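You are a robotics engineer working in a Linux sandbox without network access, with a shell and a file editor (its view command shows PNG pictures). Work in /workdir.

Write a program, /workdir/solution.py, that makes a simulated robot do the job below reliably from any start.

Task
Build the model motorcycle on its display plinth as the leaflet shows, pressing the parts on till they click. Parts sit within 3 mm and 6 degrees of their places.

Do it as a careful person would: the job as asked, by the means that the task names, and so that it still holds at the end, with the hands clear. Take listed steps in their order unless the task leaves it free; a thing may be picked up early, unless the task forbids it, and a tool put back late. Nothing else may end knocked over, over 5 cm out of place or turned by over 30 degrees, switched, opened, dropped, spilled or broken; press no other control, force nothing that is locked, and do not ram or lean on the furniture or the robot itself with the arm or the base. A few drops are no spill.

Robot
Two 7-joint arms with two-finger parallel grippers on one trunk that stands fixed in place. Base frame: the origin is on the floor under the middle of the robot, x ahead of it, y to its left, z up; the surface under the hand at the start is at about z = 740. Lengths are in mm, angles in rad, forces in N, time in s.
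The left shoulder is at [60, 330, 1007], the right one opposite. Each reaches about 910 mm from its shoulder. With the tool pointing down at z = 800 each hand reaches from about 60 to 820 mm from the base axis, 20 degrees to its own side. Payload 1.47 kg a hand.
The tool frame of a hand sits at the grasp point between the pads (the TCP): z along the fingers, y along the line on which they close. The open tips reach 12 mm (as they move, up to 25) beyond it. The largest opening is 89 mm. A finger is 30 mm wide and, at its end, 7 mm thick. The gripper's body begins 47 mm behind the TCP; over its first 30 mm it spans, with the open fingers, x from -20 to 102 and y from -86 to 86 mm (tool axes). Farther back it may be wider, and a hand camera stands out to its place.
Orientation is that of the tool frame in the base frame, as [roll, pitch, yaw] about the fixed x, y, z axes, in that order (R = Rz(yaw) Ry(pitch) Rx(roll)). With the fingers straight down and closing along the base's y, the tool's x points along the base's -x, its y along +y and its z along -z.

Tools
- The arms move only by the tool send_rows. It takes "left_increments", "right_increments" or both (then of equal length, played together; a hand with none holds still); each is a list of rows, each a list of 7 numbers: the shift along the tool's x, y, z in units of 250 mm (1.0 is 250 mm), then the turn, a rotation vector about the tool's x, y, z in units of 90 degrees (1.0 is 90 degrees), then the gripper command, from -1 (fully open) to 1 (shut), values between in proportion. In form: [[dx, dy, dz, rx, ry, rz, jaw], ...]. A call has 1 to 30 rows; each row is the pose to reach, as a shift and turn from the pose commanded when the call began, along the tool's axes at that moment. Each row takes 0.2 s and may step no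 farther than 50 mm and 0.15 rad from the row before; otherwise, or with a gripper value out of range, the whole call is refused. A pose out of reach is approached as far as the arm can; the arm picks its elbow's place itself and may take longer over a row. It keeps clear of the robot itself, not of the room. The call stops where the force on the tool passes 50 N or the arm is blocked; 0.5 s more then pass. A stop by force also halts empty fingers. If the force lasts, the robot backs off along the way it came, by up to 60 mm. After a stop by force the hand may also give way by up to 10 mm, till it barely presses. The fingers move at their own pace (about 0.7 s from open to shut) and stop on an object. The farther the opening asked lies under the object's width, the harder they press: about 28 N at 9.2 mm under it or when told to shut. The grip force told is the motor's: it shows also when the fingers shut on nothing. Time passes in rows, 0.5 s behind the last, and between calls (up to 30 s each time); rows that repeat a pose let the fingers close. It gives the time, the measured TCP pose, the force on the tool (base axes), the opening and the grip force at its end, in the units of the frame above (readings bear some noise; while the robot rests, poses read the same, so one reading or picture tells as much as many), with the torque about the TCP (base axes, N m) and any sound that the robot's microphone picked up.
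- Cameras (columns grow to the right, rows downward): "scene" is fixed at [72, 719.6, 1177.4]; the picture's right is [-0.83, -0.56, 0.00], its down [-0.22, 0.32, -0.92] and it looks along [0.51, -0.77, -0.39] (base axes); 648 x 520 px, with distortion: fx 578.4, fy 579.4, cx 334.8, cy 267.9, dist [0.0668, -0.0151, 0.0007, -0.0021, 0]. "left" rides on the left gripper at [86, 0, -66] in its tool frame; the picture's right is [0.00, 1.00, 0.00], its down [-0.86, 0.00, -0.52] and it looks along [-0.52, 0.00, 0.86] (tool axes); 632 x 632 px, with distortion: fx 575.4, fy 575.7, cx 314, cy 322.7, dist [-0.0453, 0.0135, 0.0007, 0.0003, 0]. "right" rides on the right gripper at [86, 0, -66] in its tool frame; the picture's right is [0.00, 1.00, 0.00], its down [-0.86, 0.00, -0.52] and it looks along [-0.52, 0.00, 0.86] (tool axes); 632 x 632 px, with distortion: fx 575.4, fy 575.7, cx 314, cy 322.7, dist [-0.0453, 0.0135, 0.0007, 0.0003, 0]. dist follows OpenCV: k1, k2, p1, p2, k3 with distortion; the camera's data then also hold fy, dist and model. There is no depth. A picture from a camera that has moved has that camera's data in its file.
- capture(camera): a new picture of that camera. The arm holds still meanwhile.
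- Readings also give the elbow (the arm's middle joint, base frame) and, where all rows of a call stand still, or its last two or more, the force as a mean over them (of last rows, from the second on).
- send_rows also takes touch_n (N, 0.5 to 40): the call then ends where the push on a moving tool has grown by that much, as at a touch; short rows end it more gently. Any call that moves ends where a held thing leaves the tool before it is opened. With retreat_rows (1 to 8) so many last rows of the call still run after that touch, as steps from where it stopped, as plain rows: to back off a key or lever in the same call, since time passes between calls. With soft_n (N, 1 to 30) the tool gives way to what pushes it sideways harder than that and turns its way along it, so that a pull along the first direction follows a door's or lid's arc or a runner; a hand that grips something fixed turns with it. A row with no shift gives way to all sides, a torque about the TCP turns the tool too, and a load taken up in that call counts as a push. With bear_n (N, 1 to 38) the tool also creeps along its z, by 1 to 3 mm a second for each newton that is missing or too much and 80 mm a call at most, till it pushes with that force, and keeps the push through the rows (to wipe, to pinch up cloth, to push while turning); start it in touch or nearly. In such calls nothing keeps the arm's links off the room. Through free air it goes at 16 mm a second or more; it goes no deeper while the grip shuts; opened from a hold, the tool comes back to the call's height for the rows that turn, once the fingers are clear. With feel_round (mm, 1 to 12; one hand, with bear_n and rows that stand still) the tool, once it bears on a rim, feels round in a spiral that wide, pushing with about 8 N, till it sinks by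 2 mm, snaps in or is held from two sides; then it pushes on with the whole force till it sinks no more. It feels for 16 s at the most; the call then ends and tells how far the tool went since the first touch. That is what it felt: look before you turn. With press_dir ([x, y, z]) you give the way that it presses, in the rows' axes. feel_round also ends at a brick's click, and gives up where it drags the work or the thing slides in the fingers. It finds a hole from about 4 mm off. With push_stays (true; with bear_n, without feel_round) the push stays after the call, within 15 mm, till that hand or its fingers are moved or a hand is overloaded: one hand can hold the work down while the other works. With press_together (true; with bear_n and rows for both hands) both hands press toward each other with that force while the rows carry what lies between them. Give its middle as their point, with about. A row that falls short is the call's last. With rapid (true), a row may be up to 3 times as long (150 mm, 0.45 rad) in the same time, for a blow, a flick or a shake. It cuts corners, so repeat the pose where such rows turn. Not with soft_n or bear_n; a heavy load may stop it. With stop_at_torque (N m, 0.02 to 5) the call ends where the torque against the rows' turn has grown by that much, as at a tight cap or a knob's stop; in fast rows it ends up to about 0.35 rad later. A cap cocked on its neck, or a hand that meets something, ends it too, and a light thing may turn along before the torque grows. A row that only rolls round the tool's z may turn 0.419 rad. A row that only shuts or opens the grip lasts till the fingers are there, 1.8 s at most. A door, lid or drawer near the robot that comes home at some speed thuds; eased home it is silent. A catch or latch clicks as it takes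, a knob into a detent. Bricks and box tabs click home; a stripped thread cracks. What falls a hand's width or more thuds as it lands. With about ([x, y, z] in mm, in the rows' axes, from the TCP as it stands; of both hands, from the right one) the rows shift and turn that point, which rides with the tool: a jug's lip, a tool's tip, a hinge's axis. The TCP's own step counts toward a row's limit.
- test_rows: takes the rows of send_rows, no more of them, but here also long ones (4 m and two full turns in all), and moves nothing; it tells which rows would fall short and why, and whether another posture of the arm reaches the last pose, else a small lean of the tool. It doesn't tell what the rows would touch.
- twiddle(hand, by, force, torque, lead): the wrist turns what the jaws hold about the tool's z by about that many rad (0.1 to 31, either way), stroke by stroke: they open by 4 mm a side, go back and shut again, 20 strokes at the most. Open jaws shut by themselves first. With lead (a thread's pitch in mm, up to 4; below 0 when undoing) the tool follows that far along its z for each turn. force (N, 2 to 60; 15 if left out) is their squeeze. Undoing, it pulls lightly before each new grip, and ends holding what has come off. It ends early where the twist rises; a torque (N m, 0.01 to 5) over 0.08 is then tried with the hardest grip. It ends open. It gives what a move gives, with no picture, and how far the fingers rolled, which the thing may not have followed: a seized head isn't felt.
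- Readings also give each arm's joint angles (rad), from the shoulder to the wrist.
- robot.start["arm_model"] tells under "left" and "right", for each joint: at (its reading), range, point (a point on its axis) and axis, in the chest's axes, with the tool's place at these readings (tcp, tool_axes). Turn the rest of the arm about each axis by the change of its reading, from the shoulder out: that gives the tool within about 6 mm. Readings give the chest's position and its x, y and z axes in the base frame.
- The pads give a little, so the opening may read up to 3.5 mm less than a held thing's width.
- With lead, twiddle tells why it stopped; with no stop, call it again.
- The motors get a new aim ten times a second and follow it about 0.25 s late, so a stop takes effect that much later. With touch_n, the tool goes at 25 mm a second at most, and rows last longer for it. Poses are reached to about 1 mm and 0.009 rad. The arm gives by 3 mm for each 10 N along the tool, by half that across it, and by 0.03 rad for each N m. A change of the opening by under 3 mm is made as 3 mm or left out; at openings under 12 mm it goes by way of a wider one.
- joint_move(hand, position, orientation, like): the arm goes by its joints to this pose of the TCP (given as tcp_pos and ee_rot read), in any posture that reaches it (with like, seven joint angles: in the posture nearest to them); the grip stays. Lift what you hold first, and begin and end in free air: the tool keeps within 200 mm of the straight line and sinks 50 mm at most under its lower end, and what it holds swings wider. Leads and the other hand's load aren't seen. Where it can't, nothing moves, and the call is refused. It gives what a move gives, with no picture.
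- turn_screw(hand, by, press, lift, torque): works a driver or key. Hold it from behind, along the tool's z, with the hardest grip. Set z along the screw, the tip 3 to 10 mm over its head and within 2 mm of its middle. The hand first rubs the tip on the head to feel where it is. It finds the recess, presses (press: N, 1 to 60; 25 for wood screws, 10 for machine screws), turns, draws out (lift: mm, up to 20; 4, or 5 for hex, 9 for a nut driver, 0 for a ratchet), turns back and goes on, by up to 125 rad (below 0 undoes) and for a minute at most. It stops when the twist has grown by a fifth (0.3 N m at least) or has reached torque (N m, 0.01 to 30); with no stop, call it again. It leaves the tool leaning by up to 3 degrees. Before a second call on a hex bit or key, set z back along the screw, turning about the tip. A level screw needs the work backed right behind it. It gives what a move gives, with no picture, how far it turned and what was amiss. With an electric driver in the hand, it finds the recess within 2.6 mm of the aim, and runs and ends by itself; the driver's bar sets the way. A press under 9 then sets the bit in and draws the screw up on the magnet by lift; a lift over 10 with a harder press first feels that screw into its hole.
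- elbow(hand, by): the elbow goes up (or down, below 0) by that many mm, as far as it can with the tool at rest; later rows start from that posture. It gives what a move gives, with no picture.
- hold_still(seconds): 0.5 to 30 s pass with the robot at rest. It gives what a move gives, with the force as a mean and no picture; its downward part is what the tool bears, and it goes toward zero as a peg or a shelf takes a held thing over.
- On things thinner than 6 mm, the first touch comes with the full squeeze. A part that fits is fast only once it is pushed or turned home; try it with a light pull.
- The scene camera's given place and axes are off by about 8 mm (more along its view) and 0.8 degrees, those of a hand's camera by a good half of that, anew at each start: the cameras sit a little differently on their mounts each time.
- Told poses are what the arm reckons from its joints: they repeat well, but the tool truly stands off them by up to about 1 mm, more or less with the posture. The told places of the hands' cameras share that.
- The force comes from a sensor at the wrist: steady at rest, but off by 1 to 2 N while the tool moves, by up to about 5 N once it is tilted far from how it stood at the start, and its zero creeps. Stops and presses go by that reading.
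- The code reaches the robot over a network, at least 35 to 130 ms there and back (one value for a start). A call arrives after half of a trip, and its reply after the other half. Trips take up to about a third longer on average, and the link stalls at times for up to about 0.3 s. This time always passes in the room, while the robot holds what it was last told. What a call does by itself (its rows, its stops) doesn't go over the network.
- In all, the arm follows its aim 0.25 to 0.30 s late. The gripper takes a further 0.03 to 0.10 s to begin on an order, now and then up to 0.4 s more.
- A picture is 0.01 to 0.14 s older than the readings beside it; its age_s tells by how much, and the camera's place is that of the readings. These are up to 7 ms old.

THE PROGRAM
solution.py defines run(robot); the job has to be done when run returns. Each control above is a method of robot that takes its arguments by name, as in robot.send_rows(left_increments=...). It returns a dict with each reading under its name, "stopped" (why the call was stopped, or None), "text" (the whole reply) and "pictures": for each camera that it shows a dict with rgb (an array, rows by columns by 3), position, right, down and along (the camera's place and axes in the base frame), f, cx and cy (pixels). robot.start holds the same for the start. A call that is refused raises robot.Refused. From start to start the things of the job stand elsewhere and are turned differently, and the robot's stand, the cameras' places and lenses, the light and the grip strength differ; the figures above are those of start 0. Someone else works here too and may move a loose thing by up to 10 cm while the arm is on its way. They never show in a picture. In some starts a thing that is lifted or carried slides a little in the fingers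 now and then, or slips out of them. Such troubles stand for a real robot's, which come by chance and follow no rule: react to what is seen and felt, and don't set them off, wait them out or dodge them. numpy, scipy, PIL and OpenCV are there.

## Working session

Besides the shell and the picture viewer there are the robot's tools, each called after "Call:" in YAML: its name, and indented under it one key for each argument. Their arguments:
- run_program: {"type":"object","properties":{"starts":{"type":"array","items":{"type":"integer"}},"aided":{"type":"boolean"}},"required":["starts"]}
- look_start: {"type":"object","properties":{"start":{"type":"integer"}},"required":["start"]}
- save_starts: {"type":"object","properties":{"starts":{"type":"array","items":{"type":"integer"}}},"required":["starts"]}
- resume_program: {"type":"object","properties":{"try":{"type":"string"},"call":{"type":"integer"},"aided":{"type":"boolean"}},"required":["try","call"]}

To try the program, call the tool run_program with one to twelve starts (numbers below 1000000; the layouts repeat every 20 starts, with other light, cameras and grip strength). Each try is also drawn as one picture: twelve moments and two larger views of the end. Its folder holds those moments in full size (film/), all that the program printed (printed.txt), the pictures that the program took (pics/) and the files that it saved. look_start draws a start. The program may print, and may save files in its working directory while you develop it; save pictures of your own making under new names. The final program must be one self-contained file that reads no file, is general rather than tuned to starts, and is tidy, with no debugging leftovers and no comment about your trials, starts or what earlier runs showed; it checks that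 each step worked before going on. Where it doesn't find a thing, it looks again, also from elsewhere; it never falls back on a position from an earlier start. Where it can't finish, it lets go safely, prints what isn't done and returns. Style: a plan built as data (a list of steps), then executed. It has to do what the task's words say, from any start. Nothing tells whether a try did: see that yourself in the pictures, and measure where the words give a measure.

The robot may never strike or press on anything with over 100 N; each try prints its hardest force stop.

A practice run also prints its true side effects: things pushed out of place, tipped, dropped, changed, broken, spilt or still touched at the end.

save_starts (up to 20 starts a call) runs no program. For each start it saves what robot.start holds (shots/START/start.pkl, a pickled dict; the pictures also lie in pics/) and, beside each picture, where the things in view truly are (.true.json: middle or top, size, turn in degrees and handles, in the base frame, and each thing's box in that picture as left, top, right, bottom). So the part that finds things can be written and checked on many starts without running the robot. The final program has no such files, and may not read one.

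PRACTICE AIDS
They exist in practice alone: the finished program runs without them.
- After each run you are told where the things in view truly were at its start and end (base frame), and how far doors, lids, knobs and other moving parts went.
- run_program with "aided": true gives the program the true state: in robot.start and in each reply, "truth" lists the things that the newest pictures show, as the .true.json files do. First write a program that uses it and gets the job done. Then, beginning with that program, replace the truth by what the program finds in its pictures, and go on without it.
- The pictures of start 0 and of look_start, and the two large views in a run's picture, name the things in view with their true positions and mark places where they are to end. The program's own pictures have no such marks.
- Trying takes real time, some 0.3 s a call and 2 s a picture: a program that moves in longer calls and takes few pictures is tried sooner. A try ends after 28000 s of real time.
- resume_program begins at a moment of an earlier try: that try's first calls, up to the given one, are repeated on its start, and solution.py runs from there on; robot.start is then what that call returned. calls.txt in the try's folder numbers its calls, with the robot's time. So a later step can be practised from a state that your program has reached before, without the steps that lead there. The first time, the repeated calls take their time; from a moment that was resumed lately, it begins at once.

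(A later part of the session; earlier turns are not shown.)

```bash
cd /workdir && cat src/e_scene* src/f_plan*
```

```text
# ---------------------------------------------------------------- the scene

COARSE = ((24, 12), (14, 6), (7, 3), (4, 1.4), (3, 0.8))    # (pixels searched, pixels of doubt) for each round of a fit
FINE = COARSE[2:]
ARM_DOUBT = (0.5, 0.5, 0.5, 0.0012, 0.0012, 0.0012)


class Thing:
    """A rigid body. Its pose is in the board's frame, in its base's once it is mounted, or in the tool's while it is held."""

    def __init__(self, name, solids, T, twins=(np.eye(4),)):
        self.name, self.shape, self.pose, self.twins = name, Shape(solids), T, twins
        self.hand = self.base = None
        self.known, self.fast, self.picks = True, False, []
        self.score = self.seen = self.misses = self.pokes = 0

    @property
    def place(self):
        return self.hand.tool @ self.pose if self.hand else self.base.pose @ self.pose if self.base else self.pose

    @property
    def shown(self):
        return self.known and (not self.base or self.base.known)

    @property
    def middle(self):
        return apply(self.place, self.shape.middle)

    def turns(self, anyhow):
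        """The ways in which the thing may lie: on a flat top, or anyhow."""
        step = np.clip(500 / self.shape.radius, *((14, 22) if anyhow else (2, 12)))
        tilts = [np.eye(4)] + self.shape.rests(self.twins)
        if anyhow:
            z, ups = np.linspace(1, -1, int(41000 / step ** 2)), [Z]
            angle = 2.4 * np.arange(len(z))
            for up in np.c_[np.sqrt(1 - z * z) * np.cos(angle), np.sqrt(1 - z * z) * np.sin(angle), z]:
                if (np.array(self.twins)[:, :3, :3] @ up @ np.transpose(ups)).max() < np.cos(np.radians(0.7 * step)):
                    ups.append(up)
            tilts += [inv(facing(up)) for up in ups]
        return [turn(Z, a) @ T for T in tilts for a in np.arange(0, 360, step)]


def loose(thing, doubt):
    """The freedom of a thing to shift, and to turn about its middle."""
    return shift(apply(thing.pose, thing.shape.middle)), doubt


def camera(view):
    return inv(view.hand.mean_site) @ view.told @ view.error @ view.hand.mount


class Scene:
    def __init__(self):
        self.board, self.plinth = Thing('board', BOARD, np.eye(4)), Thing('plinth', PLINTH, np.eye(4))
        self.things = [self.board, self.plinth] + [Thing('stand', solids, np.eye(4)) for solids in STANDS]
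        self.leaflet = Shape(LEAFLET)
        self.floors = [(Shape(TABLE), np.eye(4)), (self.board.shape, np.eye(4))]

    def in_view(self, view):
        """The known things that may show in a picture, with their poses in the camera's frame."""
        back, shown = inv(camera(view)), {}
        for thing in self.things:
            T = inv(view.hand.mount) @ thing.pose if thing.hand is view.hand else back @ thing.place
            centre = apply(T, thing.shape.middle)
            if thing.shown and np.abs(centre[:2]).max() < 0.6 * centre[2] + 1.2 * thing.shape.radius:
                shown[thing] = T
        return shown

    def covers(self, view, shown):
        fingers = gripper(inv(view.hand.mount), view.width, FINGER_SHADOW)[:2]
        tool, width = view.other
        other = gripper(inv(tool @ view.hand.mount), width, FINGER_SHADOW) if np.linalg.norm(tool[:3, 3]) < 300 else []
        return [(thing.shape, T) for thing, T in shown.items()] + fingers + other

    def fit(self, views, free, levels=FINE, doubt=ARM_DOUBT, calibrate=False, only=None):
        """Moves the free things, and the cameras a little, till the models' edges lie on those in the pictures.

        free maps a thing to (frame, doubt): how far it may shift and turn along that frame's axes. With calibrate,
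        the place of the camera on the hand and that of the board are found too. Each thing gets a score, the
        share of its edges that the pictures bear out, and the number of its edge points that were seen."""
        hand = views[0].hand
        doubts = {**{view: doubt for view in views}, **{thing: d for thing, (_, d) in free.items()}}
        if calibrate:
            doubts.update(site=(20, 20, 10, 0.01, 0.01, 0.05), mount=(6, 6, 8, 0.01, 0.01, 0.01))
        slot = {key: slice(6 * k, 6 * k + 6) for k, key in enumerate(doubts)}
        stiff = np.concatenate(list(doubts.values())).clip(1e-5) ** -2.0
        total = np.zeros(len(stiff))
        for reach, spread in levels:
            found = []
            for view in views:
                shown = self.in_view(view)
                covers, far = self.covers(view, shown), 150 + 2.0 * abs(camera(view)[2, 3])
                for thing, T in shown.items():
                    if only and thing not in only:
                        continue
                    pick, pixels, normal, slope = view.edges(thing.shape, T, covers, 8 if thing is self.board else 3.5)
                    points = apply(T, thing.shape.points[pick])
                    near = points[:, 2] < far
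                    if near.sum() < 4:
                        continue
                    frames = {}
                    if thing in free:
                        frames[thing] = 1, T @ inv(thing.pose) @ free[thing][0]
                    if thing.base in free:
                        frames[thing.base] = 1, inv(camera(view)) @ free[thing.base][0]
                    if thing.hand is not view.hand:
                        frames[view] = -1, inv(view.hand.mount)
                    if calibrate:
                        frames.update(site=(1, inv(camera(view))), mount=(-1, np.eye(4)))
                    J = np.zeros((near.sum(), len(stiff)))
                    for key, (sign, frame) in frames.items():
                        pull = sign * slope[near] @ frame[:3, :3]
                        J[:, slot[key]] = np.c_[pull, np.cross(apply(inv(frame), points[near]), pull)]
                    found.append((thing, J, *view.steps(pixels[near], normal[near], reach)))
            for thing in only or self.things:
                thing.score, thing.seen = 0.0, 0
            if not found:
                return
            J, where, strength = (np.vstack([entry[k] for entry in found]) for k in (1, 2, 3))
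            change = np.zeros(len(stiff))
            for _ in range(6):
                offset, weight = match(where, strength, J @ change, spread)
                weighted = J.T * weight / (4 * spread ** 2 + 1)
                change = np.linalg.solve(weighted @ J + np.diag(stiff), weighted @ offset - stiff * total)
            total += change
            for view in views:
                view.error = view.error @ from_twist(change[slot[view]])
            for thing, (frame, _) in free.items():
                thing.pose = frame @ from_twist(change[slot[thing]]) @ inv(frame) @ thing.pose
            if calibrate:
                hand.site = hand.mean_site = hand.mean_site @ from_twist(change[slot['site']])
                hand.mount = hand.mount @ from_twist(change[slot['mount']])
        weight = match(where, strength, J @ change, 1.2)[1]
        owner = np.concatenate([[id(thing)] * len(rows) for thing, rows, _, _ in found])
        for thing in {entry[0] for entry in found}:
            mine = owner == id(thing)
            thing.score, thing.seen = weight[mine].sum() / (mine.sum() + 5) / 0.8, mine.sum()

    def search(self, views, shape, starts, half, cell, count=6, frame=np.eye(4)):
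        """The likeliest poses of a shape that isn't known yet: one of the starts, shifted by up to half along the frame's axes.

        The edges in each picture are drawn out through a grid of cells, through which the shape's own edges are then slid."""
        hull = shape.vertices[ConvexHull(shape.vertices).vertices]
        corners = np.vstack([(apply(T, hull).min(0), apply(T, hull).max(0)) for T in starts])
        steps = np.round(np.divide(half, cell)).astype(int)
        origin, window = corners.min(0) - steps * cell, 2 * steps + 1
        counts = (np.ptp(corners, axis=0) / cell).astype(int) + window + 1
        layer = origin + np.moveaxis(np.indices([*counts[:2], 1]), 0, -1)[:, :, 0] * cell
        volumes = []
        for view in views:
            back = inv(camera(view)) @ frame
            scale = view.f[0] / max(80, apply(back, corners.mean(0))[2])
            maps = np.round(100 * self.unexplained(view, 0.5 * cell * scale)).astype(np.int8)
            maps[:, 0, 0] = 0
            volume = np.zeros((8, counts[2], *counts[:2]), np.int8)
            for k in range(counts[2]):
                pixels = view.project(apply(back, layer + k * cell * Z))
                u, v = np.moveaxis(np.where(view.inside(pixels)[..., None], pixels + 0.5, 0).astype(int), -1, 0)
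                volume[:, k] = maps[:, v, u]
            volume = np.lib.stride_tricks.sliding_window_view(volume, np.roll(window, 1), (1, 2, 3))
            volumes.append((view, back, np.clip(shape.radius * scale / 8, 4, 20), volume))
        found = []
        for T in starts:
            total = np.zeros(np.roll(window, 1), np.float32)
            for view, back, spacing, volume in volumes:
                pick, _, normal, _ = view.edges(shape, back @ T, [(shape, back @ T)], spacing, -400)
                i, j, k = np.round((apply(T, shape.points[pick]) - origin) / cell - steps).astype(int).T
                total += volume[direction(normal), k, i, j].sum(0, dtype=np.int32) * spacing
            k, i, j = np.unravel_index(total.argmax(), total.shape)
            found.append((total.max(), shift(((i, j, k) - steps) * cell) @ T))
        chosen = []
        for _, T in sorted(found, key=lambda entry: -entry[0])[:40 * count]:
            if len(chosen) < count and all(shape.clearance(apply(inv(U) @ T, hull)).max() > 1.2 * cell for U in chosen):
                chosen.append(T)
        return chosen

    def unexplained(self, view, slack):
        """The picture's edges as evidence for or against a thing that isn't known yet: none on the edges of known things, little on their faces."""
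        weight = np.ones(view.size[::-1], np.float32)
        shown = self.in_view(view)
        covers, maps = self.covers(view, shown), view.ridges(slack) - 0.2
        for k, (shape, T) in enumerate(covers):
            if shape not in (self.board.shape, self.plinth.shape):
                for corners in shape.corners:
                    rim = cv2.convexHull(view.project(apply(T, corners)).astype(np.int32))
                    cv2.fillConvexPoly(weight, rim, 0.4 if k < len(shown) else 0)
        known = np.zeros(maps.shape, np.uint8)
        for shape, T in covers:
            _, pixels, normal, _ = view.edges(shape, T, covers, 2)
            for near in (-1, 0, 1):
                known[(direction(normal) + near) % 8, pixels[:, 1].astype(int), pixels[:, 0].astype(int)] = 1
        disc = np.ones((2 * round(slack) + 7,) * 2, np.uint8)
        return maps * weight * [1 - cv2.dilate(mask, disc) for mask in known]

    def credible(self, thing, views, maps):
        """Whether a thing can be where it seems: resting on something, inside nothing, and with edges of its own."""
        body, others = [(thing.shape, thing.pose)], self.obstacles(thing)
        points = apply(thing.pose, thing.shape.cloud)
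        if (gap(body, self.floors) < -3.5 or gap(body, self.floors + others) > 3.5 or thing.middle[1] > 160
                or sum((shape.clearance(apply(inv(T), points), 2) < -2.5).mean() for shape, T in others) > 0.04):
            return False
        own = []
        for view, evidence in zip(views, maps):
            covers = self.covers(view, self.in_view(view))
            _, pixels, normal, _ = view.edges(thing.shape, inv(camera(view)) @ thing.pose, covers)
            own += list(evidence[direction(normal), pixels[:, 1].astype(int), pixels[:, 0].astype(int)] != 0)
        return sum(own) > 20 + 0.25 * len(own)

    def heights(self, margin):
        """A map of the highest thing within the margin, in cells of 4 mm, from -800 to 800 mm."""
        grid = np.zeros((400, 400), np.float32)
        grid[:, 232:] = 90
        grid[95:305] = np.maximum(grid[95:305], np.clip((np.arange(400) * 4 - 800 - 130) * 336 / 180, 0, 330))
        for thing in self.things[1:]:
            if thing.known and not thing.hand:
                points = apply(thing.place, thing.shape.cloud)
                np.maximum.at(grid, tuple(np.clip(points[:, :2] / 4 + 200, 0, 399).astype(int).T), points[:, 2])
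        return cv2.dilate(grid, cv2.getStructuringElement(cv2.MORPH_ELLIPSE, (2 * int(margin / 4) + 1,) * 2))

    def lifts(self, bodies, poses, margin=14, lowest=0):
        """By how much the bodies, carried to each of the poses, have to be raised to just pass over everything."""
        cloud = np.vstack([apply(T, shape.cloud[::3]) for shape, T in bodies])
        points = np.array([apply(T, cloud) for T in poses])
        i, j = np.moveaxis(np.clip(points[..., :2] / 4 + 200, 0, 399).astype(int), -1, 0)
        return (self.heights(margin)[i, j].clip(lowest) - points[..., 2]).max(1)

    def obstacles(self, but=None):
        things = [thing for thing in self.things[1:] if thing.shown and thing is not but and not thing.hand]
        return [(thing.shape, thing.place) for thing in things] + [(self.leaflet, np.eye(4))]


# ---------------------------------------------------------------- the plan

Grip = namedtuple('Grip', 'tool width opening cost')
Press = namedtuple('Press', 'point yaw steadied', defaults=[False])
Step = namedtuple('Step', 'name solids laid seat depth grips press twins way', defaults=[None, (np.eye(4),), Z])
Step.__doc__ = """One part: its model, where the kit lays it on the board, its seat on the plinth, how deep its pegs go in,
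how to hold it, where to press it if it has a clip, the turns that leave it the same, and the side that it comes in from."""


def grips(tips, width, across=Y, spare=14):
    """Ways to hold an upright part from above with the fingertips about a point, closing along across."""
    x = np.cross(across, -Z)
    T = shift(tips) @ facing(np.cross(x, across), x)
    rise = 0.26 if tips[2] < 10 else 0      # mm for each degree of lean, to keep the fingers' corners off the ground
    return [Grip(shift(0, 0, rise * abs(lean)) @ T @ turn(Y, lean) @ turn(Z, flip) @ shift(0, 0, -tip(width)),
                 width, width + spare, 6 * abs(lean) + flip / 9)
            for lean in (0, 8, -8, 15, -15) + (() if rise else (30, -30)) for flip in (0, 180)]


@lru_cache
def pinches(shape):
    """All ways to take a shape with the pads flat on opposite sides of it."""
    cell, found = 1.5, []
    axis = np.arange(-np.ceil(shape.radius / cell) - 14, np.ceil(shape.radius / cell) + 15) * cell
    centre = (len(axis) // 2,) * 2
    for closing in [np.eye(4)] + [turn(Y, a) @ turn(Z, 90) for a in range(0, 180, 30)]:
        depths = shape.depths(shift(shape.middle) @ closing, axis)
        for angle in range(0, 360, 15):
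            spin = cv2.getRotationMatrix2D(centre, -angle, 1)
            near, far = (cv2.warpAffine(depth, spin, depth.shape, flags=cv2.INTER_NEAREST, borderMode=cv2.BORDER_REPLICATE)
                         for depth in depths)
            low, high = (reduce(depth, np.ones((36, 23)), anchor=(11, 34)) for reduce, depth in ((cv2.erode, near), (cv2.dilate, far)))
            firm = cv2.dilate(far - near, np.r_[np.ones((10, 13)), np.zeros((3, 13))].astype(np.uint8), anchor=(6, 12))
            for i, j in 3 * np.argwhere(((firm > high - low - 1) & (firm > 2.5) & (firm < 70))[::3, ::3]):
                width, tips = float(firm[i, j]), np.array([axis[j], (low[i, j] + high[i, j]) / 2, axis[i]])
                tool = shift(shape.middle) @ closing @ turn(Y, angle) @ shift(tips - tip(width) * Z)
                found.append(Grip(tool, width, width + 12, np.linalg.norm(tips - 10 * Z) + 100 / width))
    return sorted(found, key=lambda grip: grip.cost)


def clear_of(shape, grip):
    """Whether the open gripper gets round a shape for this hold."""
    return all(gap(gripper(grip.tool @ shift(0, 0, -back), grip.opening), [(shape, np.eye(4))], 4) > 1.5 for back in (0, 20))


def side_by_side(first, second):
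    """Whether two hands can have these holds at once, and each come and go."""
    if first.tool[:3, 2] @ second.tool[:3, 2] > 0.2:
        return False
    return all(gap(gripper(stays.tool, stays.width), gripper(goes.tool @ shift(0, 0, -back), width), 4) > 2.5
               for stays, goes in ((first, second), (second, first))
               for back, width in ((0, goes.width), (0, goes.opening), (20, goes.opening)))


HALF_TURN = (np.eye(4), turn(Z, 180))
SPIN = tuple(turn(Z, a) for a in range(0, 360, 15))
ROLL = tuple(about((0, 0, 53.2), turn(Y, a)) @ T for T in HALF_TURN for a in range(0, 360, 15))

PLAN = [
    Step('wide wheel', WIDE_WHEEL, (-320, 60), shift(-136, 0, 16), 20, grips((0, 0, 78), 29), twins=ROLL),
    Step('frame', FRAME, (-111.8, -120), shift(-29.8, 0, 36), 13, grips((-38, 0, 42), 47.6), Press((21.8, 0, 4), 0)),
    Step('engine', ENGINE, (95.8, -120), shift(-7.2, 0, 40), 10, grips((12, 1, 8), 46), Press((17, 0, 42), 90)),
    Step('rear cylinder', CYLINDER, (185, -110), shift(-4.65, 0, 78.5) @ turn(Y, -22.5), 13, grips((0, 0, 16), 27.6), twins=SPIN),
    Step('front cylinder', CYLINDER, (185, -172), shift(24.35, 0, 78.5) @ turn(Y, 22.5), 13, grips((0, 0, 16), 27.6), twins=SPIN),
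    Step('exhaust', EXHAUST, (-91.1, -213.4), shift(-42.1, -36.4, 40), 6,
         grips((8.1, -2, 29), 5.8, (0.96, -0.248, -0.133)), Press((-16, -8, 25.7), 90)),
    Step('backbone', BACKBONE, (338.15, -85), shift(10.85, 0, 100), 6, grips((14, 0, 25), 14, spare=10), Press((12, 0, 38), 0)),
    Step('fender', FENDER, (-324.65, -55), shift(-134.65, 0, 77), 6, grips((8, 0, 38.5), 36), Press((52.5, 0, 35), 90)),
    Step('saddle', SADDLE, (-378.7, -150), shift(-66, 0, 118.7), 6, grips((-8, 0, 1.5), 50), Press((8, 0, 12.3), 0)),
    Step('tank', TANK, (84, -205), shift(22.5, 0, 138), 6, grips((8, 0, 1.5), 55), Press((2, 0, 27), 0)),
    Step('narrow wheel', NARROW_WHEEL, (320, 60), shift(136, 0, 16), 20, grips((0, 0, 78), 23.2), twins=ROLL, way=(0.3, 0, 1)),
    Step('fork', FORK, (350.2, -13), shift(125.2, 0, 58), 10, grips((-40, 0, 95), 46), Press((-55, 0, 113), 90, True)),
    Step('lamp', LAMP, (269.5, -185), shift(112.5, 0, 132), 6, grips((6, 0, 18), 28), Press((6, 0, 41.8), 90, True)),
    Step('handlebar', HANDLEBAR, (384.7, -180), shift(82.6, 0, 163), 6,
         grips((0.3, 0, 9.5), 10.4, X, spare=10), Press((0, 0, 23.8), 180, True)),
    Step('right pannier', PANNIER, (-375, -213), shift(-140, -40, 80), 6, grips((0, -5, 12), 56.8, -X), twins=HALF_TURN),
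    Step('left pannier', PANNIER, (-280, -213), shift(-140, 40, 80), 6, grips((0, 5, 12), 56.8, X), twins=HALF_TURN),
    Step('pillion pad', PAD, (-280, -150), shift(-127, 0, 131), 6, grips((0, 0, 1.5), 32), twins=HALF_TURN),
]
```

```bash
cd /workdir && cat src/g_job*
```

```text
# ---------------------------------------------------------------- moving about and looking

BOARD_TOP = 746
LAID_DOUBT = (3, 3, 0.2, 0.003, 0.003, 0.05)
LOOSE_DOUBT = (6, 6, 6, 0.15, 0.15, 0.15)
PLINTH_DOUBT = (1.5, 1.5, 0.05, 0.0005, 0.0005, 0.005)
SEATED_DOUBT = (1.5, 1.5, 1, 0.02, 0.02, 0.02)
SURE, LIKELY, MAYBE, ABSENT = 0.72, 0.52, 0.42, 0.3     # scores


class Bench:
    """The two hands over the board: how they get about, and how they find things."""

    def __init__(self, robot):
        self.link, self.scene = Link(robot), Scene()
        self.hands = self.left, self.right = Hand(self.link, 'left'), Hand(self.link, 'right')
        self.left.other, self.right.other = self.right, self.left
        self.parts = {step.name: Thing(step.name, step.solids, shift(*step.laid, 0), step.twins) for step in PLAN}
        self.scene.things += self.parts.values()

    # ------------------------------------------------------------ getting about

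    def route(self, hand, goal):
        """A path that leads over everything to the goal, or above it; None if the arm can't go it."""
        start, other = hand.tool, hand.other.bodies(hand.other.tool)
        lowest = 20 if all(thing.known for thing in self.scene.things) else 115
        joints = hand.follow(line(start, goal), hand.read('joint angles'))
        extras = sorted((0, 360, -360), key=lambda extra: abs(extra + (0 if joints is None else hand.spin * np.degrees(joints[6]))))
        for clear, extra in product((30, 15) if hand.load else (15,), extras):
            direct = [start] + line(start, goal, 10, extra)
            need = (self.scene.lifts(hand.bodies(np.eye(4)), direct, 14, lowest) + clear).clip(0)
            lift = (need - 6 * np.abs(np.subtract.outer(*[np.arange(len(need))] * 2))).max(1)
            raised = [shift(0, 0, h) @ T for h, T in zip(lift, direct)]
            path = line(start, raised[0]) if lift[0] > 1 else []
            for T, after in zip(raised[1:], raised[2:] + [None]):
                if after is None or len(line(path[-1] if path else start, after, 45)) > 1:
                    path.append(T)
            path += line(raised[-1], shift(0, 0, need[-1]) @ goal, 25)
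            if all(gap(hand.bodies(T), other) > 10 for T in path) and hand.can_go(path):
                return path
        return None

    def travel(self, hand, goal):
        """Goes to the goal, or as far above it as things demand: straight, or by way of an easy posture."""
        easy = inv(hand.site) @ shift(400, hand.sign * 300, BOARD_TOP + 280) @ facing(-Z, X)
        for detour in (None, easy, pose(goal[:3, :3], easy[:3, 3]), 'by the joints'):
            if detour is not None: log('swing', hand.side, tw(goal), isinstance(detour, str))  #dev
            if isinstance(detour, str):
                hand.unwind(easy)
            elif detour is not None:
                self.take_route(hand, detour)
            if self.take_route(hand, goal):
                return
        raise Trouble(f'the {hand.side} hand does not get to where it is needed')

    def take_route(self, hand, goal):
        path = self.route(hand, goal)
        if path and 'force' in (hand.send(path) or ''):
            raise Trouble(f'the {hand.side} hand met something on its way')
        return bool(path) and near(hand.tool, path[-1], 4, 4)

    def approach(self, hand, goal, back):
        """Goes from above to the goal, the last stretch along the tool and feeling its way."""
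        if hand.go(goal @ shift(0, 0, -back), 18) or hand.go(goal, 5, touch_n=6) and apart(hand.tool, goal)[0] > 2.5:
            raise Trouble(f'the {hand.side} hand touched something too early')

    def withdraw(self, hand, back=55):
        hand.go(hand.tool @ shift(0, 0, -back), 15)

    def park(self, hand):
        """Takes a hand out of the other's way, with its fingers down."""
        if hand.sign * hand.told[1, 3] < 400 or hand.tool[2, 3] < 230:
            spot = apply(inv(hand.site), (360, hand.sign * 440, BOARD_TOP + 260))
            self.travel(hand, shift(spot) @ facing(-Z, hand.tool[:3, 0] + 0.5 * Y))

    def aim(self, hand, point, distance, R):
        """The tool's pose, turned as R, from which the camera looks at a point."""
        return shift(point - apply(R @ hand.mount, (0, 0, distance))) @ R

    # ------------------------------------------------------------ looking

    def look(self, hand, free, view=None):
        """Takes a picture, fits the free things to it and corrects the hand's idea of its own place."""
        view, things = view or hand.view(), self.scene.things
        self.scene.fit([view], {}, COARSE[1:])
        self.scene.fit([view], free, COARSE[1:], only=[thing for thing in things if thing in free or thing.base in free])
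        hand.site = view.told @ inv(camera(view) @ inv(hand.mount))
        return view

    def views_of(self, point, distance, count=3):
        """Pictures of a point from several sides."""
        hand = min(self.hands, key=lambda hand: np.linalg.norm(point - hand.shoulder) + 300 * bool(hand.load))
        self.park(hand.other)
        if not hand.load:
            hand.set_jaw(OPEN)
        views, yaw = [], np.degrees(np.arctan2(-hand.tool[1, 0], -hand.tool[0, 0]))
        for by, lean in ((0, 25), (0, -10), (80, 10), (-80, 10), (140, 0), (-140, 0), (70, 30), (-70, 30), (180, 25), (0, 40)):
            R = turn(Z, yaw + by) @ turn(Y, lean) @ DOWN
            goals = [self.aim(hand, point, distance + farther, R) for farther in range(0, 200, 20)]
            lifts = self.scene.lifts(hand.bodies(np.eye(4)), goals) + 15
            if len(views) < count and self.take_route(hand, goals[lifts.clip(0).argmin()]):
                views.append(hand.view())
        if views:
            self.scene.fit(views, {})
        return views

    def find_board(self, hand):
        """Finds the plinth, and by it the board: in the first picture, or else from other places."""
        scene = self.scene
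        for spot in (None, (380, 100), (380, -60), (460, 220), (300, 100)):
            if spot:
                hand.other.go(inv(hand.other.site) @ shift(340, -hand.sign * 440, BOARD_TOP + 330) @ DOWN)
                hand.go(inv(hand.site) @ shift(spot[0], hand.sign * spot[1], BOARD_TOP + 330) @ DOWN)
            view = hand.view(None if spot else self.link.robot.start['pictures'][hand.side])
            for thing in scene.things:
                thing.known = False
            starts = [shift(570, 0, BOARD_TOP) @ turn(Z, a) for a in range(-120, -59, 2)]
            hand.site = hand.mean_site = scene.search([view], scene.plinth.shape, starts, (200, 320, 0), 3)[0]
            for thing in scene.things:
                thing.known = True
            scene.fit([view], {}, COARSE, calibrate=True, only=scene.things[:2])
            log('board', hand.side, spot, tw(hand.site), scene.plinth.score, scene.plinth.seen, scene.board.score)  #dev
            if scene.plinth.score > MAYBE:
                return view
            hand.site, hand.mean_site, hand.mount = np.eye(4), np.eye(4), hand.told_mount
        raise Trouble('the plinth is not to be seen')

    def calibrate(self, hand, view):
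        """Looks at the hand's half of the board from several sides, to learn how the camera sits and what is where."""
        scene, views = self.scene, [view]
        centre = hand.shoulder[0].clip(-170, 170)
        for x, yaw, lean in ((centre, 90, 30), (-hand.sign * 330, 90, 0), (centre, 180, 0), (-hand.sign * 330, 240, 20), (centre, 270, 0)):
            goal = self.aim(hand, np.array([x, -75, 20]), 300, turn(Z, 90 + hand.sign * yaw) @ turn(Y, lean) @ DOWN)
            while not self.take_route(hand, goal) and apart(goal, hand.tool)[0] > 30:
                goal = shift(30 * unit(hand.tool[:3, 3] - goal[:3, 3])) @ goal
            views.append(hand.view())
            scene.fit(views, {}, COARSE[1:], calibrate=True, only=scene.things[:2])
        scene.fit(views, {part: loose(part, (0.5, 0.5, 0.1, 0.001, 0.001, 0.01)) for part in self.parts.values()}, calibrate=True)
        log('cal', hand.side, tw(inv(hand.told_mount) @ hand.mount), tw(hand.site))  #dev
        return views

    def survey(self):
        first = [self.find_board(hand) for hand in self.hands]
        views = []
        for hand, view in reversed(list(zip(self.hands, first))):
            self.park(hand.other)
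            views += self.calibrate(hand, view)
        self.scene.fit(views, {}, FINE[-1:])
        log('survey', {p.name: round(float(p.score), 2) for p in self.parts.values() if p.score < 0.7}); save(self, 'cal', views)  #dev
        for part in self.parts.values():
            part.known = part.score > LIKELY

    def notice_missing(self, things):
        """Checks that the last picture showed those of the things that it should have shown."""
        missing = [thing for thing in things if thing.seen > 40 and thing.score < ABSENT and not thing.hand and not thing.fast]
        for thing in missing:
            thing.pose, thing.base, thing.known = thing.place, None, False
        if missing:
            raise Trouble(f'the {missing[0].name} is no longer where it was')

    def best_fit(self, views, thing, starts, freedom, valid=lambda: True):
        """Fits a thing from several starting poses and keeps the best; returns its score."""
        results, only = [(0, thing.pose)], [other for other in self.scene.things if thing in (other, other.base)]
        thing.known = True
        for thing.pose in starts:
            self.scene.fit(views, {thing: freedom()}, COARSE, doubt=np.zeros(6), only=only)
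            if thing.score > results[-1][0] and valid():
                results.append((thing.score, thing.pose))
        thing.score, thing.pose = results[-1]
        return thing.score

    def recognise(self, views, thing, spot, half, anyhow):
        """Puts a thing where it fits the pictures best, within half of the spot; returns its score."""
        scene, shape, thing.known = self.scene, thing.shape, False
        rise = scene.heights(half + shape.radius / 2)[tuple((spot[:2] / 4 + 200).astype(int))].clip(10, 170) / 2 if anyhow else 0
        starts = [shift(*(spot - apply(T, shape.middle))[:2], rise - 3 - apply(T, shape.vertices)[:, 2].min()) @ T
                  for T in thing.turns(anyhow) if thing is not scene.plinth or T[2, 2] > 0.999]
        cell = max(half / 40, 2, shape.radius / 12 if anyhow else min(4, shape.radius / 25))
        found = scene.search(views, shape, starts, (half, half, max(rise, 3)), cell, 30 if anyhow else 12)
        maps = [scene.unexplained(view, 1) for view in views]
        self.best_fit(views, thing, found, lambda: loose(thing, LOOSE_DOUBT), lambda: scene.credible(thing, views, maps))
        log('recognise', thing.name, half, anyhow, len(starts), thing.score, thing.middle, thing.pose[2, :3])  #dev
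        thing.known = thing.score > MAYBE
        return thing.score

    def locate(self, thing):
        """Looks for a thing that isn't where it was: first about there, then farther and farther away. A find is checked from near."""
        last = thing.middle * [1, 1, 0]
        spots = [last] + sorted(map(np.array, product(range(-480, 481, 240), (-180, 50), [0])), key=lambda spot: np.linalg.norm(spot - last))
        for spot, ways in [(last, (False, True))] + [(spot, [anyhow]) for anyhow in (False, True) for spot in spots[1:]]:
            views = self.views_of(spot + 20 * Z, 340)
            save(self, 'locate ' + thing.name, views)  #dev
            for anyhow in ways:
                if len(views) > 1 and self.recognise(views, thing, spot, 140, anyhow) > MAYBE:
                    find = thing.middle
                    close = self.views_of(find, 140 + 1.4 * thing.shape.radius) or views
                    save(self, 'close ' + thing.name, close)  #dev
                    if self.recognise(close, thing, find, 14, False) > SURE or self.recognise(close, thing, find, 14, True) > LIKELY + 0.05:
                        shot(self, close[0], 'found ' + thing.name, [thing])  #dev
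                        return
                thing.known = False
        raise Stuck(f'the {thing.name} is nowhere to be seen')
```

```bash
cd /workdir && cat src/h_job*
```

```text
# ---------------------------------------------------------------- the job

BETWEEN_PADS = shift(0, 0, 15)
HELD_DOUBT = (0.4, 0.3, 0.3, 0.006, 0.006, 0.008)
SLID_DOUBT = (4, 0.7, 4, 0.1, 0.15, 0.1)
FIRM_PRESS, LIGHT_PRESS, STEADYING = 45, 9, 24     # N


class Job(Bench):
    """Fetches the parts, turns them upright where they have fallen, and mounts them."""

    def __init__(self, robot):
        super().__init__(robot)
        self.doubts = []

    def seat(self, step):
        return self.scene.plinth.pose @ step.seat

    # ------------------------------------------------------------ choosing a hold

    def room(self, place, grip, part):
        """How much room the gripper has when it takes a part at this place, and on its way there."""
        T, others = place @ grip.tool, self.scene.obstacles(part)
        if min(gap(gripper(T, width), self.scene.floors) for width in grip[1:3]) < 0.5:
            return -9
        least = gap(gripper(T, grip.width), others)
        for U in (T, T @ shift(0, 0, -18), T @ shift(0, 0, -40), shift(0, 0, 40) @ T @ shift(0, 0, -40)):
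            if least > -2:
                least = min(least, gap(gripper(U, grip.opening), others))
        return least

    def mounts(self, hand, step, grip, spare=10):
        """Whether a hand can mount a part that it holds like this."""
        seat = self.seat(step)
        return (slant(grip.tool) < 35 and self.room(seat, grip, self.parts[step.name]) > 0.2 * spare - 1.5
                and hand.reaches(seat @ grip.tool, spare))

    def holds(self, hand, step):
        """The holds with which a hand can mount a part: (the turn that relabels it, the hold after that, the same hold before)."""
        for spare in (10, 3):
            fit = [grip for grip in step.grips if self.mounts(hand, step, grip, spare)]
            if fit:
                break
        costs = [grip.cost + hand.strain(self.seat(step) @ grip.tool, spare) - 30 * spare for grip in fit]
        return [(twin, grip, grip._replace(tool=twin @ grip.tool, cost=cost)) for grip, cost in zip(fit, costs) for twin in step.twins]

    def choose(self, step):
        """The hand and hold to pick a part up with: if possible, those to mount it with."""
        part = self.parts[step.name]
        stretch = {hand: max(np.linalg.norm(point - hand.shoulder) for point in (part.middle, self.seat(step)[:3, 3])) for hand in self.hands}
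        hands, holds = sorted(self.hands, key=stretch.get), {hand: self.holds(hand, step) for hand in self.hands}
        direct = [(same.cost + 3 * slant(part.pose @ same.tool) + apart(part.pose @ twin, np.eye(4))[1] / 9 + stretch[hand], hand, twin, grip)
                  for hand in hands for twin, grip, same in holds[hand] if slant(part.pose @ same.tool) < 35]
        best = np.inf,
        for cost, hand, twin, grip in sorted(direct, key=lambda entry: entry[0]):
            if cost < best[0] and self.room(part.pose @ twin, grip, part) > 0.5:
                cost += hand.strain(part.pose @ twin @ grip.tool) / 2
                best = (cost, hand, twin, grip) if cost < best[0] else best
        if best[0] < np.inf:
            _, hand, twin, grip = best
            part.pose = part.pose @ twin
            return hand, grip
        options = sorted((grip for grip in pinches(part.shape) if slant(part.pose @ grip.tool) < 42),
                         key=lambda grip: grip.cost + 0.7 * slant(part.pose @ grip.tool) + 30 * self.tried(part, grip))
        fallback = []
        for grip in options[:1500]:
            if self.room(part.pose, grip, part) > 2 and clear_of(part.shape, grip):
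                hand = next((hand for hand in hands if hand.reaches(part.pose @ grip.tool)), None)
                if hand and any(side_by_side(grip, same) for _, _, same in holds[hand.other] or holds[hand]):
                    return hand, grip
                fallback += [(hand, grip)] if hand else []
                if len(fallback) > 40:
                    break
        if not fallback:
            raise Trouble(f'there is no way to take the {part.name}')
        return fallback[0]

    def tried(self, part, grip):
        """How often the part has been picked up about like this."""
        return sum(np.all(np.less(apart(T, grip.tool), (12, 25))) for T in part.picks)

    # ------------------------------------------------------------ picking up

    def fetch(self, step):
        part = self.parts[step.name]
        hand, grip = self.choose(step)
        self.park(hand.other)
        hand.set_jaw(grip.opening)
        self.travel(hand, part.pose @ grip.tool @ shift(0, 0, -60))
        before = part.pose
        view = self.look(hand, {part: loose(part, LAID_DOUBT if part.pose[2, 2] > 0.99999 else SEATED_DOUBT)})
        log('laid', hand.side, 'cost', grip.cost, tw(inv(before) @ part.pose), part.score); shot(self, view, step.name + ' laid', [part])  #dev
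        if part.score < MAYBE or not near(before @ shift(part.shape.middle), part.pose @ shift(part.shape.middle), 4, 6):
            part.pose, part.known = before, False
            raise Trouble(f'the {part.name} is not where it seemed to be')
        self.notice_missing(self.parts.values())
        part.picks.append(grip.tool)
        self.grasp(hand, part, grip)
        hand.go(shift(0, 0, 25) @ hand.tool, 9)
        self.look_at_load(hand, {})

    def grasp(self, hand, part, grip):
        T = part.place @ grip.tool
        self.approach(hand, T, np.clip(tip(grip.width) + 6 - apply(inv(grip.tool), part.shape.vertices)[:, 2].min(), 15, 30))
        hand.spread(0)
        log('grasped', hand.width, grip.width, hand.read('finger_force'), tw(inv(T) @ hand.tool))  #dev
        if not max(grip.width - 4, 1.2) < hand.width < grip.width + 3:
            hand.spread(grip.opening)
            raise Trouble(f'the fingers missed the {part.name}')
        hand.take(part)

    def look_at_load(self, hand, free, thorough=False):
        """Finds out how the held part sits in the fingers: about as before, or else slid and turned."""
        part = hand.load
        before = part.pose
        view = self.look(hand, {part: (BETWEEN_PADS, HELD_DOUBT), **free})
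        if part.score < SURE or thorough or not near(before, part.pose, 1.5, 1.5):
            held, score, step = part.pose, part.score, np.clip(200 / part.shape.radius, 2.5, 8)
            starts = [shift(0, 0, 10) @ BETWEEN_PADS @ turn(axis, a) @ inv(BETWEEN_PADS) @ before
                      for axis, most in ((Y, 80), (X, 24), (Z, 24)) for a in np.arange(-most, most + 1, step)]
            part.known = False
            found = self.scene.search([view], part.shape, starts, (18, 3, 24), 1.5, 10, hand.tool)
            if self.best_fit([view], part, [held] + found, lambda: (BETWEEN_PADS, SLID_DOUBT)) < score + 0.07:
                part.pose = held
            log('slid?', score, part.score, tw(inv(BETWEEN_PADS) @ part.pose @ inv(before) @ BETWEEN_PADS))  #dev
            self.look(hand, {part: (BETWEEN_PADS, np.divide(HELD_DOUBT, 5)), **free}, view)
        log('inhand', tw(part.pose @ inv(before)), part.score, 'plinth', tw(self.scene.plinth.pose)[[0, 1, 5]], self.scene.plinth.score); shot(self, view, part.name)  #dev
        if part.score < MAYBE:
            part.pose = before
            self.put_down(hand)
            raise Trouble(f'it is not clear how the {part.name} sat in the fingers')

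    def put_down(self, hand):
        """Lays what the hand holds on a free spot of the board."""
        bodies, places = hand.bodies(np.eye(4)), []
        for yaw in (0, 90):
            T = turn(Z, yaw) @ facing(-Z, hand.tool[:3, 0])
            low = min(apply(T @ U, shape.vertices)[:, 2].min() for shape, U in bodies)
            middle = apply(T @ hand.load.pose, hand.load.shape.middle)
            places += [shift(x - middle[0], y - middle[1], -low) @ T for x in range(-380, 381, 20) for y in range(-170, 51, 20)]
        costs = sum(weight * self.scene.lifts(bodies, places, margin).clip(0, 8) for weight, margin in ((400, 8), (60, 20), (25, 40)))
        costs += [sum(apart(T, hand.tool)) for T in places]
        goal = next(places[k] for k in np.argsort(costs) if hand.reaches(places[k]))
        self.travel(hand, goal)
        hand.go(shift(0, 0, -15) @ goal, 5, touch_n=3)
        self.release(hand).known = False

    def release(self, hand, spare=12):
        part = hand.let_go()
        hand.spread(hand.width + spare)
        self.withdraw(hand)
        return part

    # ------------------------------------------------------------ from hand to hand

    def hold_of(self, hand):
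        return Grip(inv(hand.load.pose), hand.width, hand.width + 9, 0)

    def next_holds(self, step, giver):
        """Holds for the other hand: first those to mount the part with, then those that let the giver take it back to that end."""
        part, taker, held = giver.load, giver.other, self.hold_of(giver)
        final = {hand: self.holds(hand, step) for hand in self.hands}
        for twin, grip, same in sorted(final[taker], key=lambda hold: hold[2].cost + 20 * hold[2].tool[:3, 2] @ held.tool[:3, 2]):
            if side_by_side(held, same):
                yield twin, grip
        for any_will_do in (False, True):
            for grip in pinches(part.shape)[::3]:
                if (side_by_side(held, grip) and clear_of(part.shape, grip)
                        and (any_will_do or any(side_by_side(grip, same) for _, _, same in final[giver]))):
                    yield np.eye(4), grip

    def meeting(self, giver, grip):
        """A place for the giver's part at which the other hand can take it with this hold, or None."""
        part, holds = giver.load, {giver: self.hold_of(giver), giver.other: grip}
        left, right = (holds[hand].tool for hand in self.hands)
        frame = shift((left + right)[:3, 3] / 2) @ facing((left - right)[:3, 2], (left + right)[:3, 2])
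        bodies = [(part.shape, np.eye(4))] + [body for hold in holds.values() for back in (0, 100)
                                              for body in gripper(hold.tool @ shift(0, 0, -back), hold.opening)]
        for forward, sideways in ((20, 0), (50, 0), (-10, 0), (20, 25), (20, -25), (90, 0), (180, 0), (270, 0)):
            place = (inv(giver.site) @ shift(440, 0, BOARD_TOP + 150) @ turn(X, sideways) @ turn(Y, -forward)
                     @ facing(-Y, -Z) @ inv(frame))
            place = shift(0, 0, max(0, 35 + self.scene.lifts(bodies, [place])[0])) @ place
            if all(slant(place @ hold.tool) < 100 and hand.reaches(place @ hold.tool) for hand, hold in holds.items()):
                return place
        return None

    def hand_over(self, step, giver):
        part, taker = giver.load, giver.other
        self.look_at_load(giver, {})
        plans = ((twin, grip, self.meeting(giver, grip._replace(tool=twin @ grip.tool))) for twin, grip in self.next_holds(step, giver))
        twin, grip, place = next((plan for plan in plans if plan[2] is not None), (None,) * 3)
        if place is None:
            self.put_down(giver)
            raise Trouble(f'the other hand cannot take the {part.name}')
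        part.pose, place = part.pose @ twin, place @ twin
        log('handover', giver.side, 'cost', grip.cost, grip.width, tw(place @ grip.tool), tw(place @ inv(part.pose)))  #dev
        taker.set_jaw(grip.opening + 10)
        self.park(taker)
        self.travel(giver, place @ inv(part.pose))
        self.travel(taker, shift(taker.site[1, :3] * taker.sign * 60) @ part.place @ grip.tool @ shift(0, 0, -170))
        for back in (110, 55):
            taker.go(part.place @ grip.tool @ shift(0, 0, -back), 25)
            before = part.pose  #dev
            view = self.look(taker, {part: loose(part, (2, 2, 2, 0.03, 0.03, 0.03))})
            log('offered', tw(inv(before) @ part.pose), part.score); shot(self, view, part.name + ' offered')  #dev
        if part.score < LIKELY:
            raise Trouble(f'the {part.name} is not offered as it should be')
        taker.set_jaw(grip.opening)
        self.grasp(taker, part, grip)
        self.release(giver, 9)
        giver.go(shift(giver.site[1, :3] * giver.sign * 60) @ giver.tool @ shift(0, 0, -120))
        self.park(giver)

    # ------------------------------------------------------------ mounting

    def press(self, hand, down, zero, limit):
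        """Brings the push along down to the limit in steps, without pushing sideways. It ends early at the sound of a clip."""
        heard, start = len(self.link.sounds), hand.tool[:3, 3]
        outward = unit(np.cross(down, np.cross(start - hand.shoulder, down)))
        for _ in range(14):
            force = hand.force - zero
            push = -force @ down
            log('   push', limit, force, (hand.tool[:3, 3] - start) @ down)  #dev
            if limit and (push > limit - 2 or len(self.link.sounds) > heard or (hand.tool[:3, 3] - start) @ down > (6 if limit > LIGHT_PRESS else 16)):
                break
            if not limit and push < 4:
                break
            move = min(limit - push, 8 if push < 15 else 6) * (0.55 * down - 0.11 * outward) + 0.2 * (force + push * down)
            hand.send([shift(move * share) @ hand.tool for share in (0.6, 1)])
        return self.link.sounds[heard:]

    def over_seat(self, hand, step, height):
        seat = self.seat(step)
        return seat @ shift(np.multiply(step.way, height)) @ inv(hand.load.pose)

    def align(self, hand, step, missed):
        """Brings the held part to just over its pegs."""
        plinth, clear = self.scene.plinth, step.depth + (10 if step.depth < 10 else 4)
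        self.travel(hand, self.over_seat(hand, step, 35))
        for k in range(5):
            self.look_at_load(hand, {plinth: loose(plinth, PLINTH_DOUBT)}, missed)
            self.check_plinth()
            goal = self.over_seat(hand, step, clear)
            log('at', tw(inv(self.seat(step)) @ hand.load.place))  #dev
            if k and near(hand.tool, goal, 2.5, 2.5):
                break
            if not self.mounts(hand, step, self.hold_of(hand), 0):
                raise Trouble(f'the {step.name} has slid too far in the fingers')
            aside = to_twist(inv(self.seat(step) @ shift(np.multiply(step.way, 25))) @ hand.load.place)
            if np.linalg.norm(aside[:2]) > 12 or np.linalg.norm(aside[3:]) > 0.07:
                self.travel(hand, self.over_seat(hand, step, 35))
            if hand.go(goal, 14):
                raise Trouble(f'the {step.name} met something on its way down')
        hand.go(self.over_seat(hand, step, step.depth + 2), 8)

    def insert(self, hand, step, missed):
        """Lowers the part onto its pegs and presses it as far as the grip allows."""
        part, down = hand.load, -self.seat(step)[:3, 2]
        zero, heard = hand.force, len(self.link.sounds)

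        def offset():
            log('height', tw(inv(self.seat(step)) @ part.place), hand.force - zero)  #dev
            return (inv(self.seat(step)) @ part.place)[:3, 3]

        offset()  #dev
        hand.send(line(hand.tool, self.over_seat(hand, step, 0), 4) + [shift(3 * down) @ self.over_seat(hand, step, 0)], touch_n=4)
        if offset()[2] > 1.5 or not step.press:
            self.press(hand, down, zero, LIGHT_PRESS)
        for limit in (LIGHT_PRESS + 3, LIGHT_PRESS + 6):
            if 2.8 < offset()[2] < min(step.depth - 1, 12):
                self.press(hand, down, zero, limit)
        if missed and offset()[2] > 3.2:
            self.press(hand, down, zero, 0)
            hand.send([hand.tool] * 3, bear_n=10, feel_round=2.5, press_dir=(down @ hand.tool[:3, :3]).tolist())
        if np.any(offset() * np.r_[np.sign(offset()[:2]), 1] > 3.2) and len(self.link.sounds) == heard:
            hand.go(shift(-20 * down) @ hand.tool, 8)
            part.misses += 1
            raise Trouble(f'the {step.name} missed its pegs')
        if step.press and not step.press.steadied and len(self.link.sounds) == heard:
            self.press(hand, down, zero, float(hand.read('finger_force')))
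        self.press(hand, down, zero, 0)
        self.release(hand, step.grips[0].opening - step.grips[0].width)
        part.pose, part.base = step.seat, self.scene.plinth
        part.fast = self.link.sounds[heard:].count('snap') > self.link.sounds[heard:].count('pop')

    def check_plinth(self):
        """Checks that the last picture showed the plinth, and what is on it, in place."""
        plinth = self.scene.plinth
        things = [thing for thing in self.scene.things if plinth in (thing, thing.base)]
        if sum(thing.score * thing.seen for thing in things) < MAYBE * sum(thing.seen for thing in things):
            plinth.known = False
            raise Trouble('the plinth is no longer where it was')
        self.notice_missing(things[1:])

    def inspect(self, hand, step):
        """Makes sure by sight that a part sits in its place."""
        part, plinth = self.parts[step.name], self.scene.plinth
        view = self.look(hand, {part: loose(part, SEATED_DOUBT), plinth: loose(plinth, PLINTH_DOUBT)})
        log('after', tw(inv(step.seat) @ part.pose), part.score, 'plinth', tw(plinth.pose)[[0, 1, 5]]); shot(self, view, step.name + ' after', [part])  #dev
        if not part.fast and (part.score < LIKELY or not self.sits(step)):
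            part.pose, part.base, part.known = part.place, None, False
            raise Trouble(f'the {step.name} does not sit in its place')
        part.pose = step.seat

    def sits(self, step):
        """Whether a part was last seen on its pegs; one with a clip may still stand a little high and askew."""
        part = self.parts[step.name]
        middle = shift(part.shape.middle)
        return any(near(self.seat(step) @ middle, part.place @ twin @ middle, *((4.5, 9) if step.press else (2.8, 9 if len(step.twins) > 2 else 6)))
                   for twin in step.twins)

    def touch(self, hand, step):
        """Sets the shut fingertips on the spot where a part is pressed; returns the force reading in free air."""
        spot = self.seat(step) @ shift(step.press.point)
        back = unit(np.cross(Z, hand.shoulder - spot[:3, 3]))
        poses = [about(spot[:3, 3], turn(back, lean)) @ spot @ turn(Z, step.press.yaw + flip) @ DOWN @ shift(0, 0, -tip(0))
                 for lean, flip in product((0, 12, 24), (0, 180))]
        for T in sorted(poses, key=lambda T: 20 * slant(T) + hand.strain(T)):
            if (gap(gripper(T @ shift(0, 0, -6), 0), self.scene.obstacles()) > 1 and hand.reaches(T)
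                    and gap(gripper(T, 0), hand.other.bodies(hand.other.tool)) > 10):
                hand.set_jaw(0)
                self.travel(hand, T @ shift(0, 0, -30))
                hand.spread(0)
                self.approach(hand, T @ shift(0, 0, -5), 15)
                zero = hand.force
                if not hand.go(T @ shift(0, 0, 5), 3, touch_n=4):
                    raise Trouble(f'the fingertips did not find the {step.name}')
                log('touch', tw(inv(T) @ hand.tool))  #dev
                return zero
        raise Trouble(f'the {step.name} cannot be reached to press it')

    def steady(self, hand):
        """Holds the saddle down, so that a push far out at the front doesn't lever the frame off the plinth."""
        self.touch(hand, next(step for step in PLAN if step.name == 'saddle')._replace(press=Press((-10, 0, 12.3), 90)))
        way = -Z - 0.2 * unit((hand.tool[:3, 3] - hand.shoulder) * [1, 1, 0])
        hand.send([hand.tool] * 6, bear_n=STEADYING, push_stays=True, press_dir=(way @ hand.tool[:3, :3]).tolist())
        log('steady', hand.force)  #dev

    def poke(self, step):
        """Presses a part with the fingertips, as hard as a clip may need; tells whether one clicked."""
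        spot = apply(self.seat(step), step.press.point)
        hand = self.right if step.press.steadied else min(self.hands, key=lambda hand: np.linalg.norm(spot - hand.shoulder))
        self.park(hand.other)
        zero = self.touch(hand, step)
        if step.press.steadied:
            self.steady(hand.other)
        sounds = self.press(hand, -Z, zero, FIRM_PRESS)
        self.withdraw(hand, 70)
        if step.press.steadied:
            self.withdraw(hand.other, 70)
        return 'snap' in sounds

    def click_home(self, step):
        part = self.parts[step.name]
        part.fast = self.poke(step)
        part.pokes += 1
        if not part.fast:
            part.pose, part.base, part.known = part.place, None, False
            raise Trouble(f'the {step.name} has not clicked')

    def mend_clip(self):
        """After a clip has sprung open: presses the parts again, from the top down, till it takes."""
        for step in reversed(PLAN):
            with suppress(Trouble):
                if self.parts[step.name].fast and self.poke(step):
                    return
        self.doubts.append('a clip sprang open and was not heard to take again')

    # ------------------------------------------------------------ step by step

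    def to_do(self):
        return [step for step, part in zip(PLAN, self.parts.values())
                if not part.base or step.press and not part.fast and part.pokes < 3]

    def carry_out(self, step):
        part = self.parts[step.name]
        for hand in self.hands:
            if hand.load and hand.load is not part:
                self.put_down(hand)
        if not part.base:
            if part.hand and part.misses == 4:
                part.misses += 1
                self.put_down(part.hand)
                return
            if not part.hand:
                self.fetch(step)
            for _ in range(3):
                if not self.mounts(part.hand, step, self.hold_of(part.hand), 0):
                    self.hand_over(step, part.hand)
            hand = part.hand
            self.park(hand.other)
            self.align(hand, step, part.misses > 0)
            self.insert(hand, step, part.misses > 0)
            self.inspect(hand, step)
        if step.press and not part.fast:
            self.click_home(step)

    def find_missing(self):
        """Finds what isn't known; a part that turns out to be on its pegs counts as put there."""
        for thing in sorted(self.scene.things, key=lambda thing: -thing.shape.radius):
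            if not thing.known:
                self.locate(thing)
        for step, part in zip(PLAN, self.parts.values()):
            if not part.hand and not part.base and self.sits(step):
                part.pose, part.base = step.seat, self.scene.plinth

    def recover(self):
        """Gets the hands into free air after something has gone wrong."""
        for hand in sorted(self.hands, key=lambda hand: bool(hand.load)):
            if gap(hand.bodies(hand.tool), self.scene.obstacles() + self.scene.floors + hand.other.bodies(hand.other.tool)) < 10:
                with suppress(Trouble):
                    self.withdraw(hand)

    def build(self):
        setbacks = Counter()
        while self.to_do():
            try:
                self.find_missing()
                for step in self.to_do()[:1]:
                    log('#####', step.name, setbacks[step.name])  #dev
                    self.carry_out(step)
                    save(self, step.name)  #dev
            except Trouble as trouble:
                log('TROUBLE', trouble)  #dev
                self.recover()
                setbacks.update(step.name for step in self.to_do()[:1])
                if max(setbacks.values(), default=0) > 9:
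                    raise Stuck(trouble) from trouble
            if self.link.sounds[-1:] == ['pop']:
                self.link.sounds.append('')
                self.mend_clip()

    def finish(self):
        """Lets go of everything and takes the hands away."""
        for hand in sorted(self.hands, key=lambda hand: bool(hand.load)):
            with suppress(Trouble):
                if hand.load:
                    self.put_down(hand)
                self.park(hand)


def run(robot):
    robot = Spy(robot)  #dev
    job = Job(robot)
    try:
        job.survey()
        job.build()
    except (Trouble, Stuck) as trouble:
        job.doubts.append(str(trouble))
    job.finish()
    job.doubts += [f'the {step.name} is not on' if not part.base else f'the {step.name} was not heard to click'
                   for step, part in zip(PLAN, job.parts.values()) if not part.base or step.press and not part.fast]
    print('Not done: ' + '; '.join(job.doubts) if job.doubts else 'The motorcycle is built.')
```

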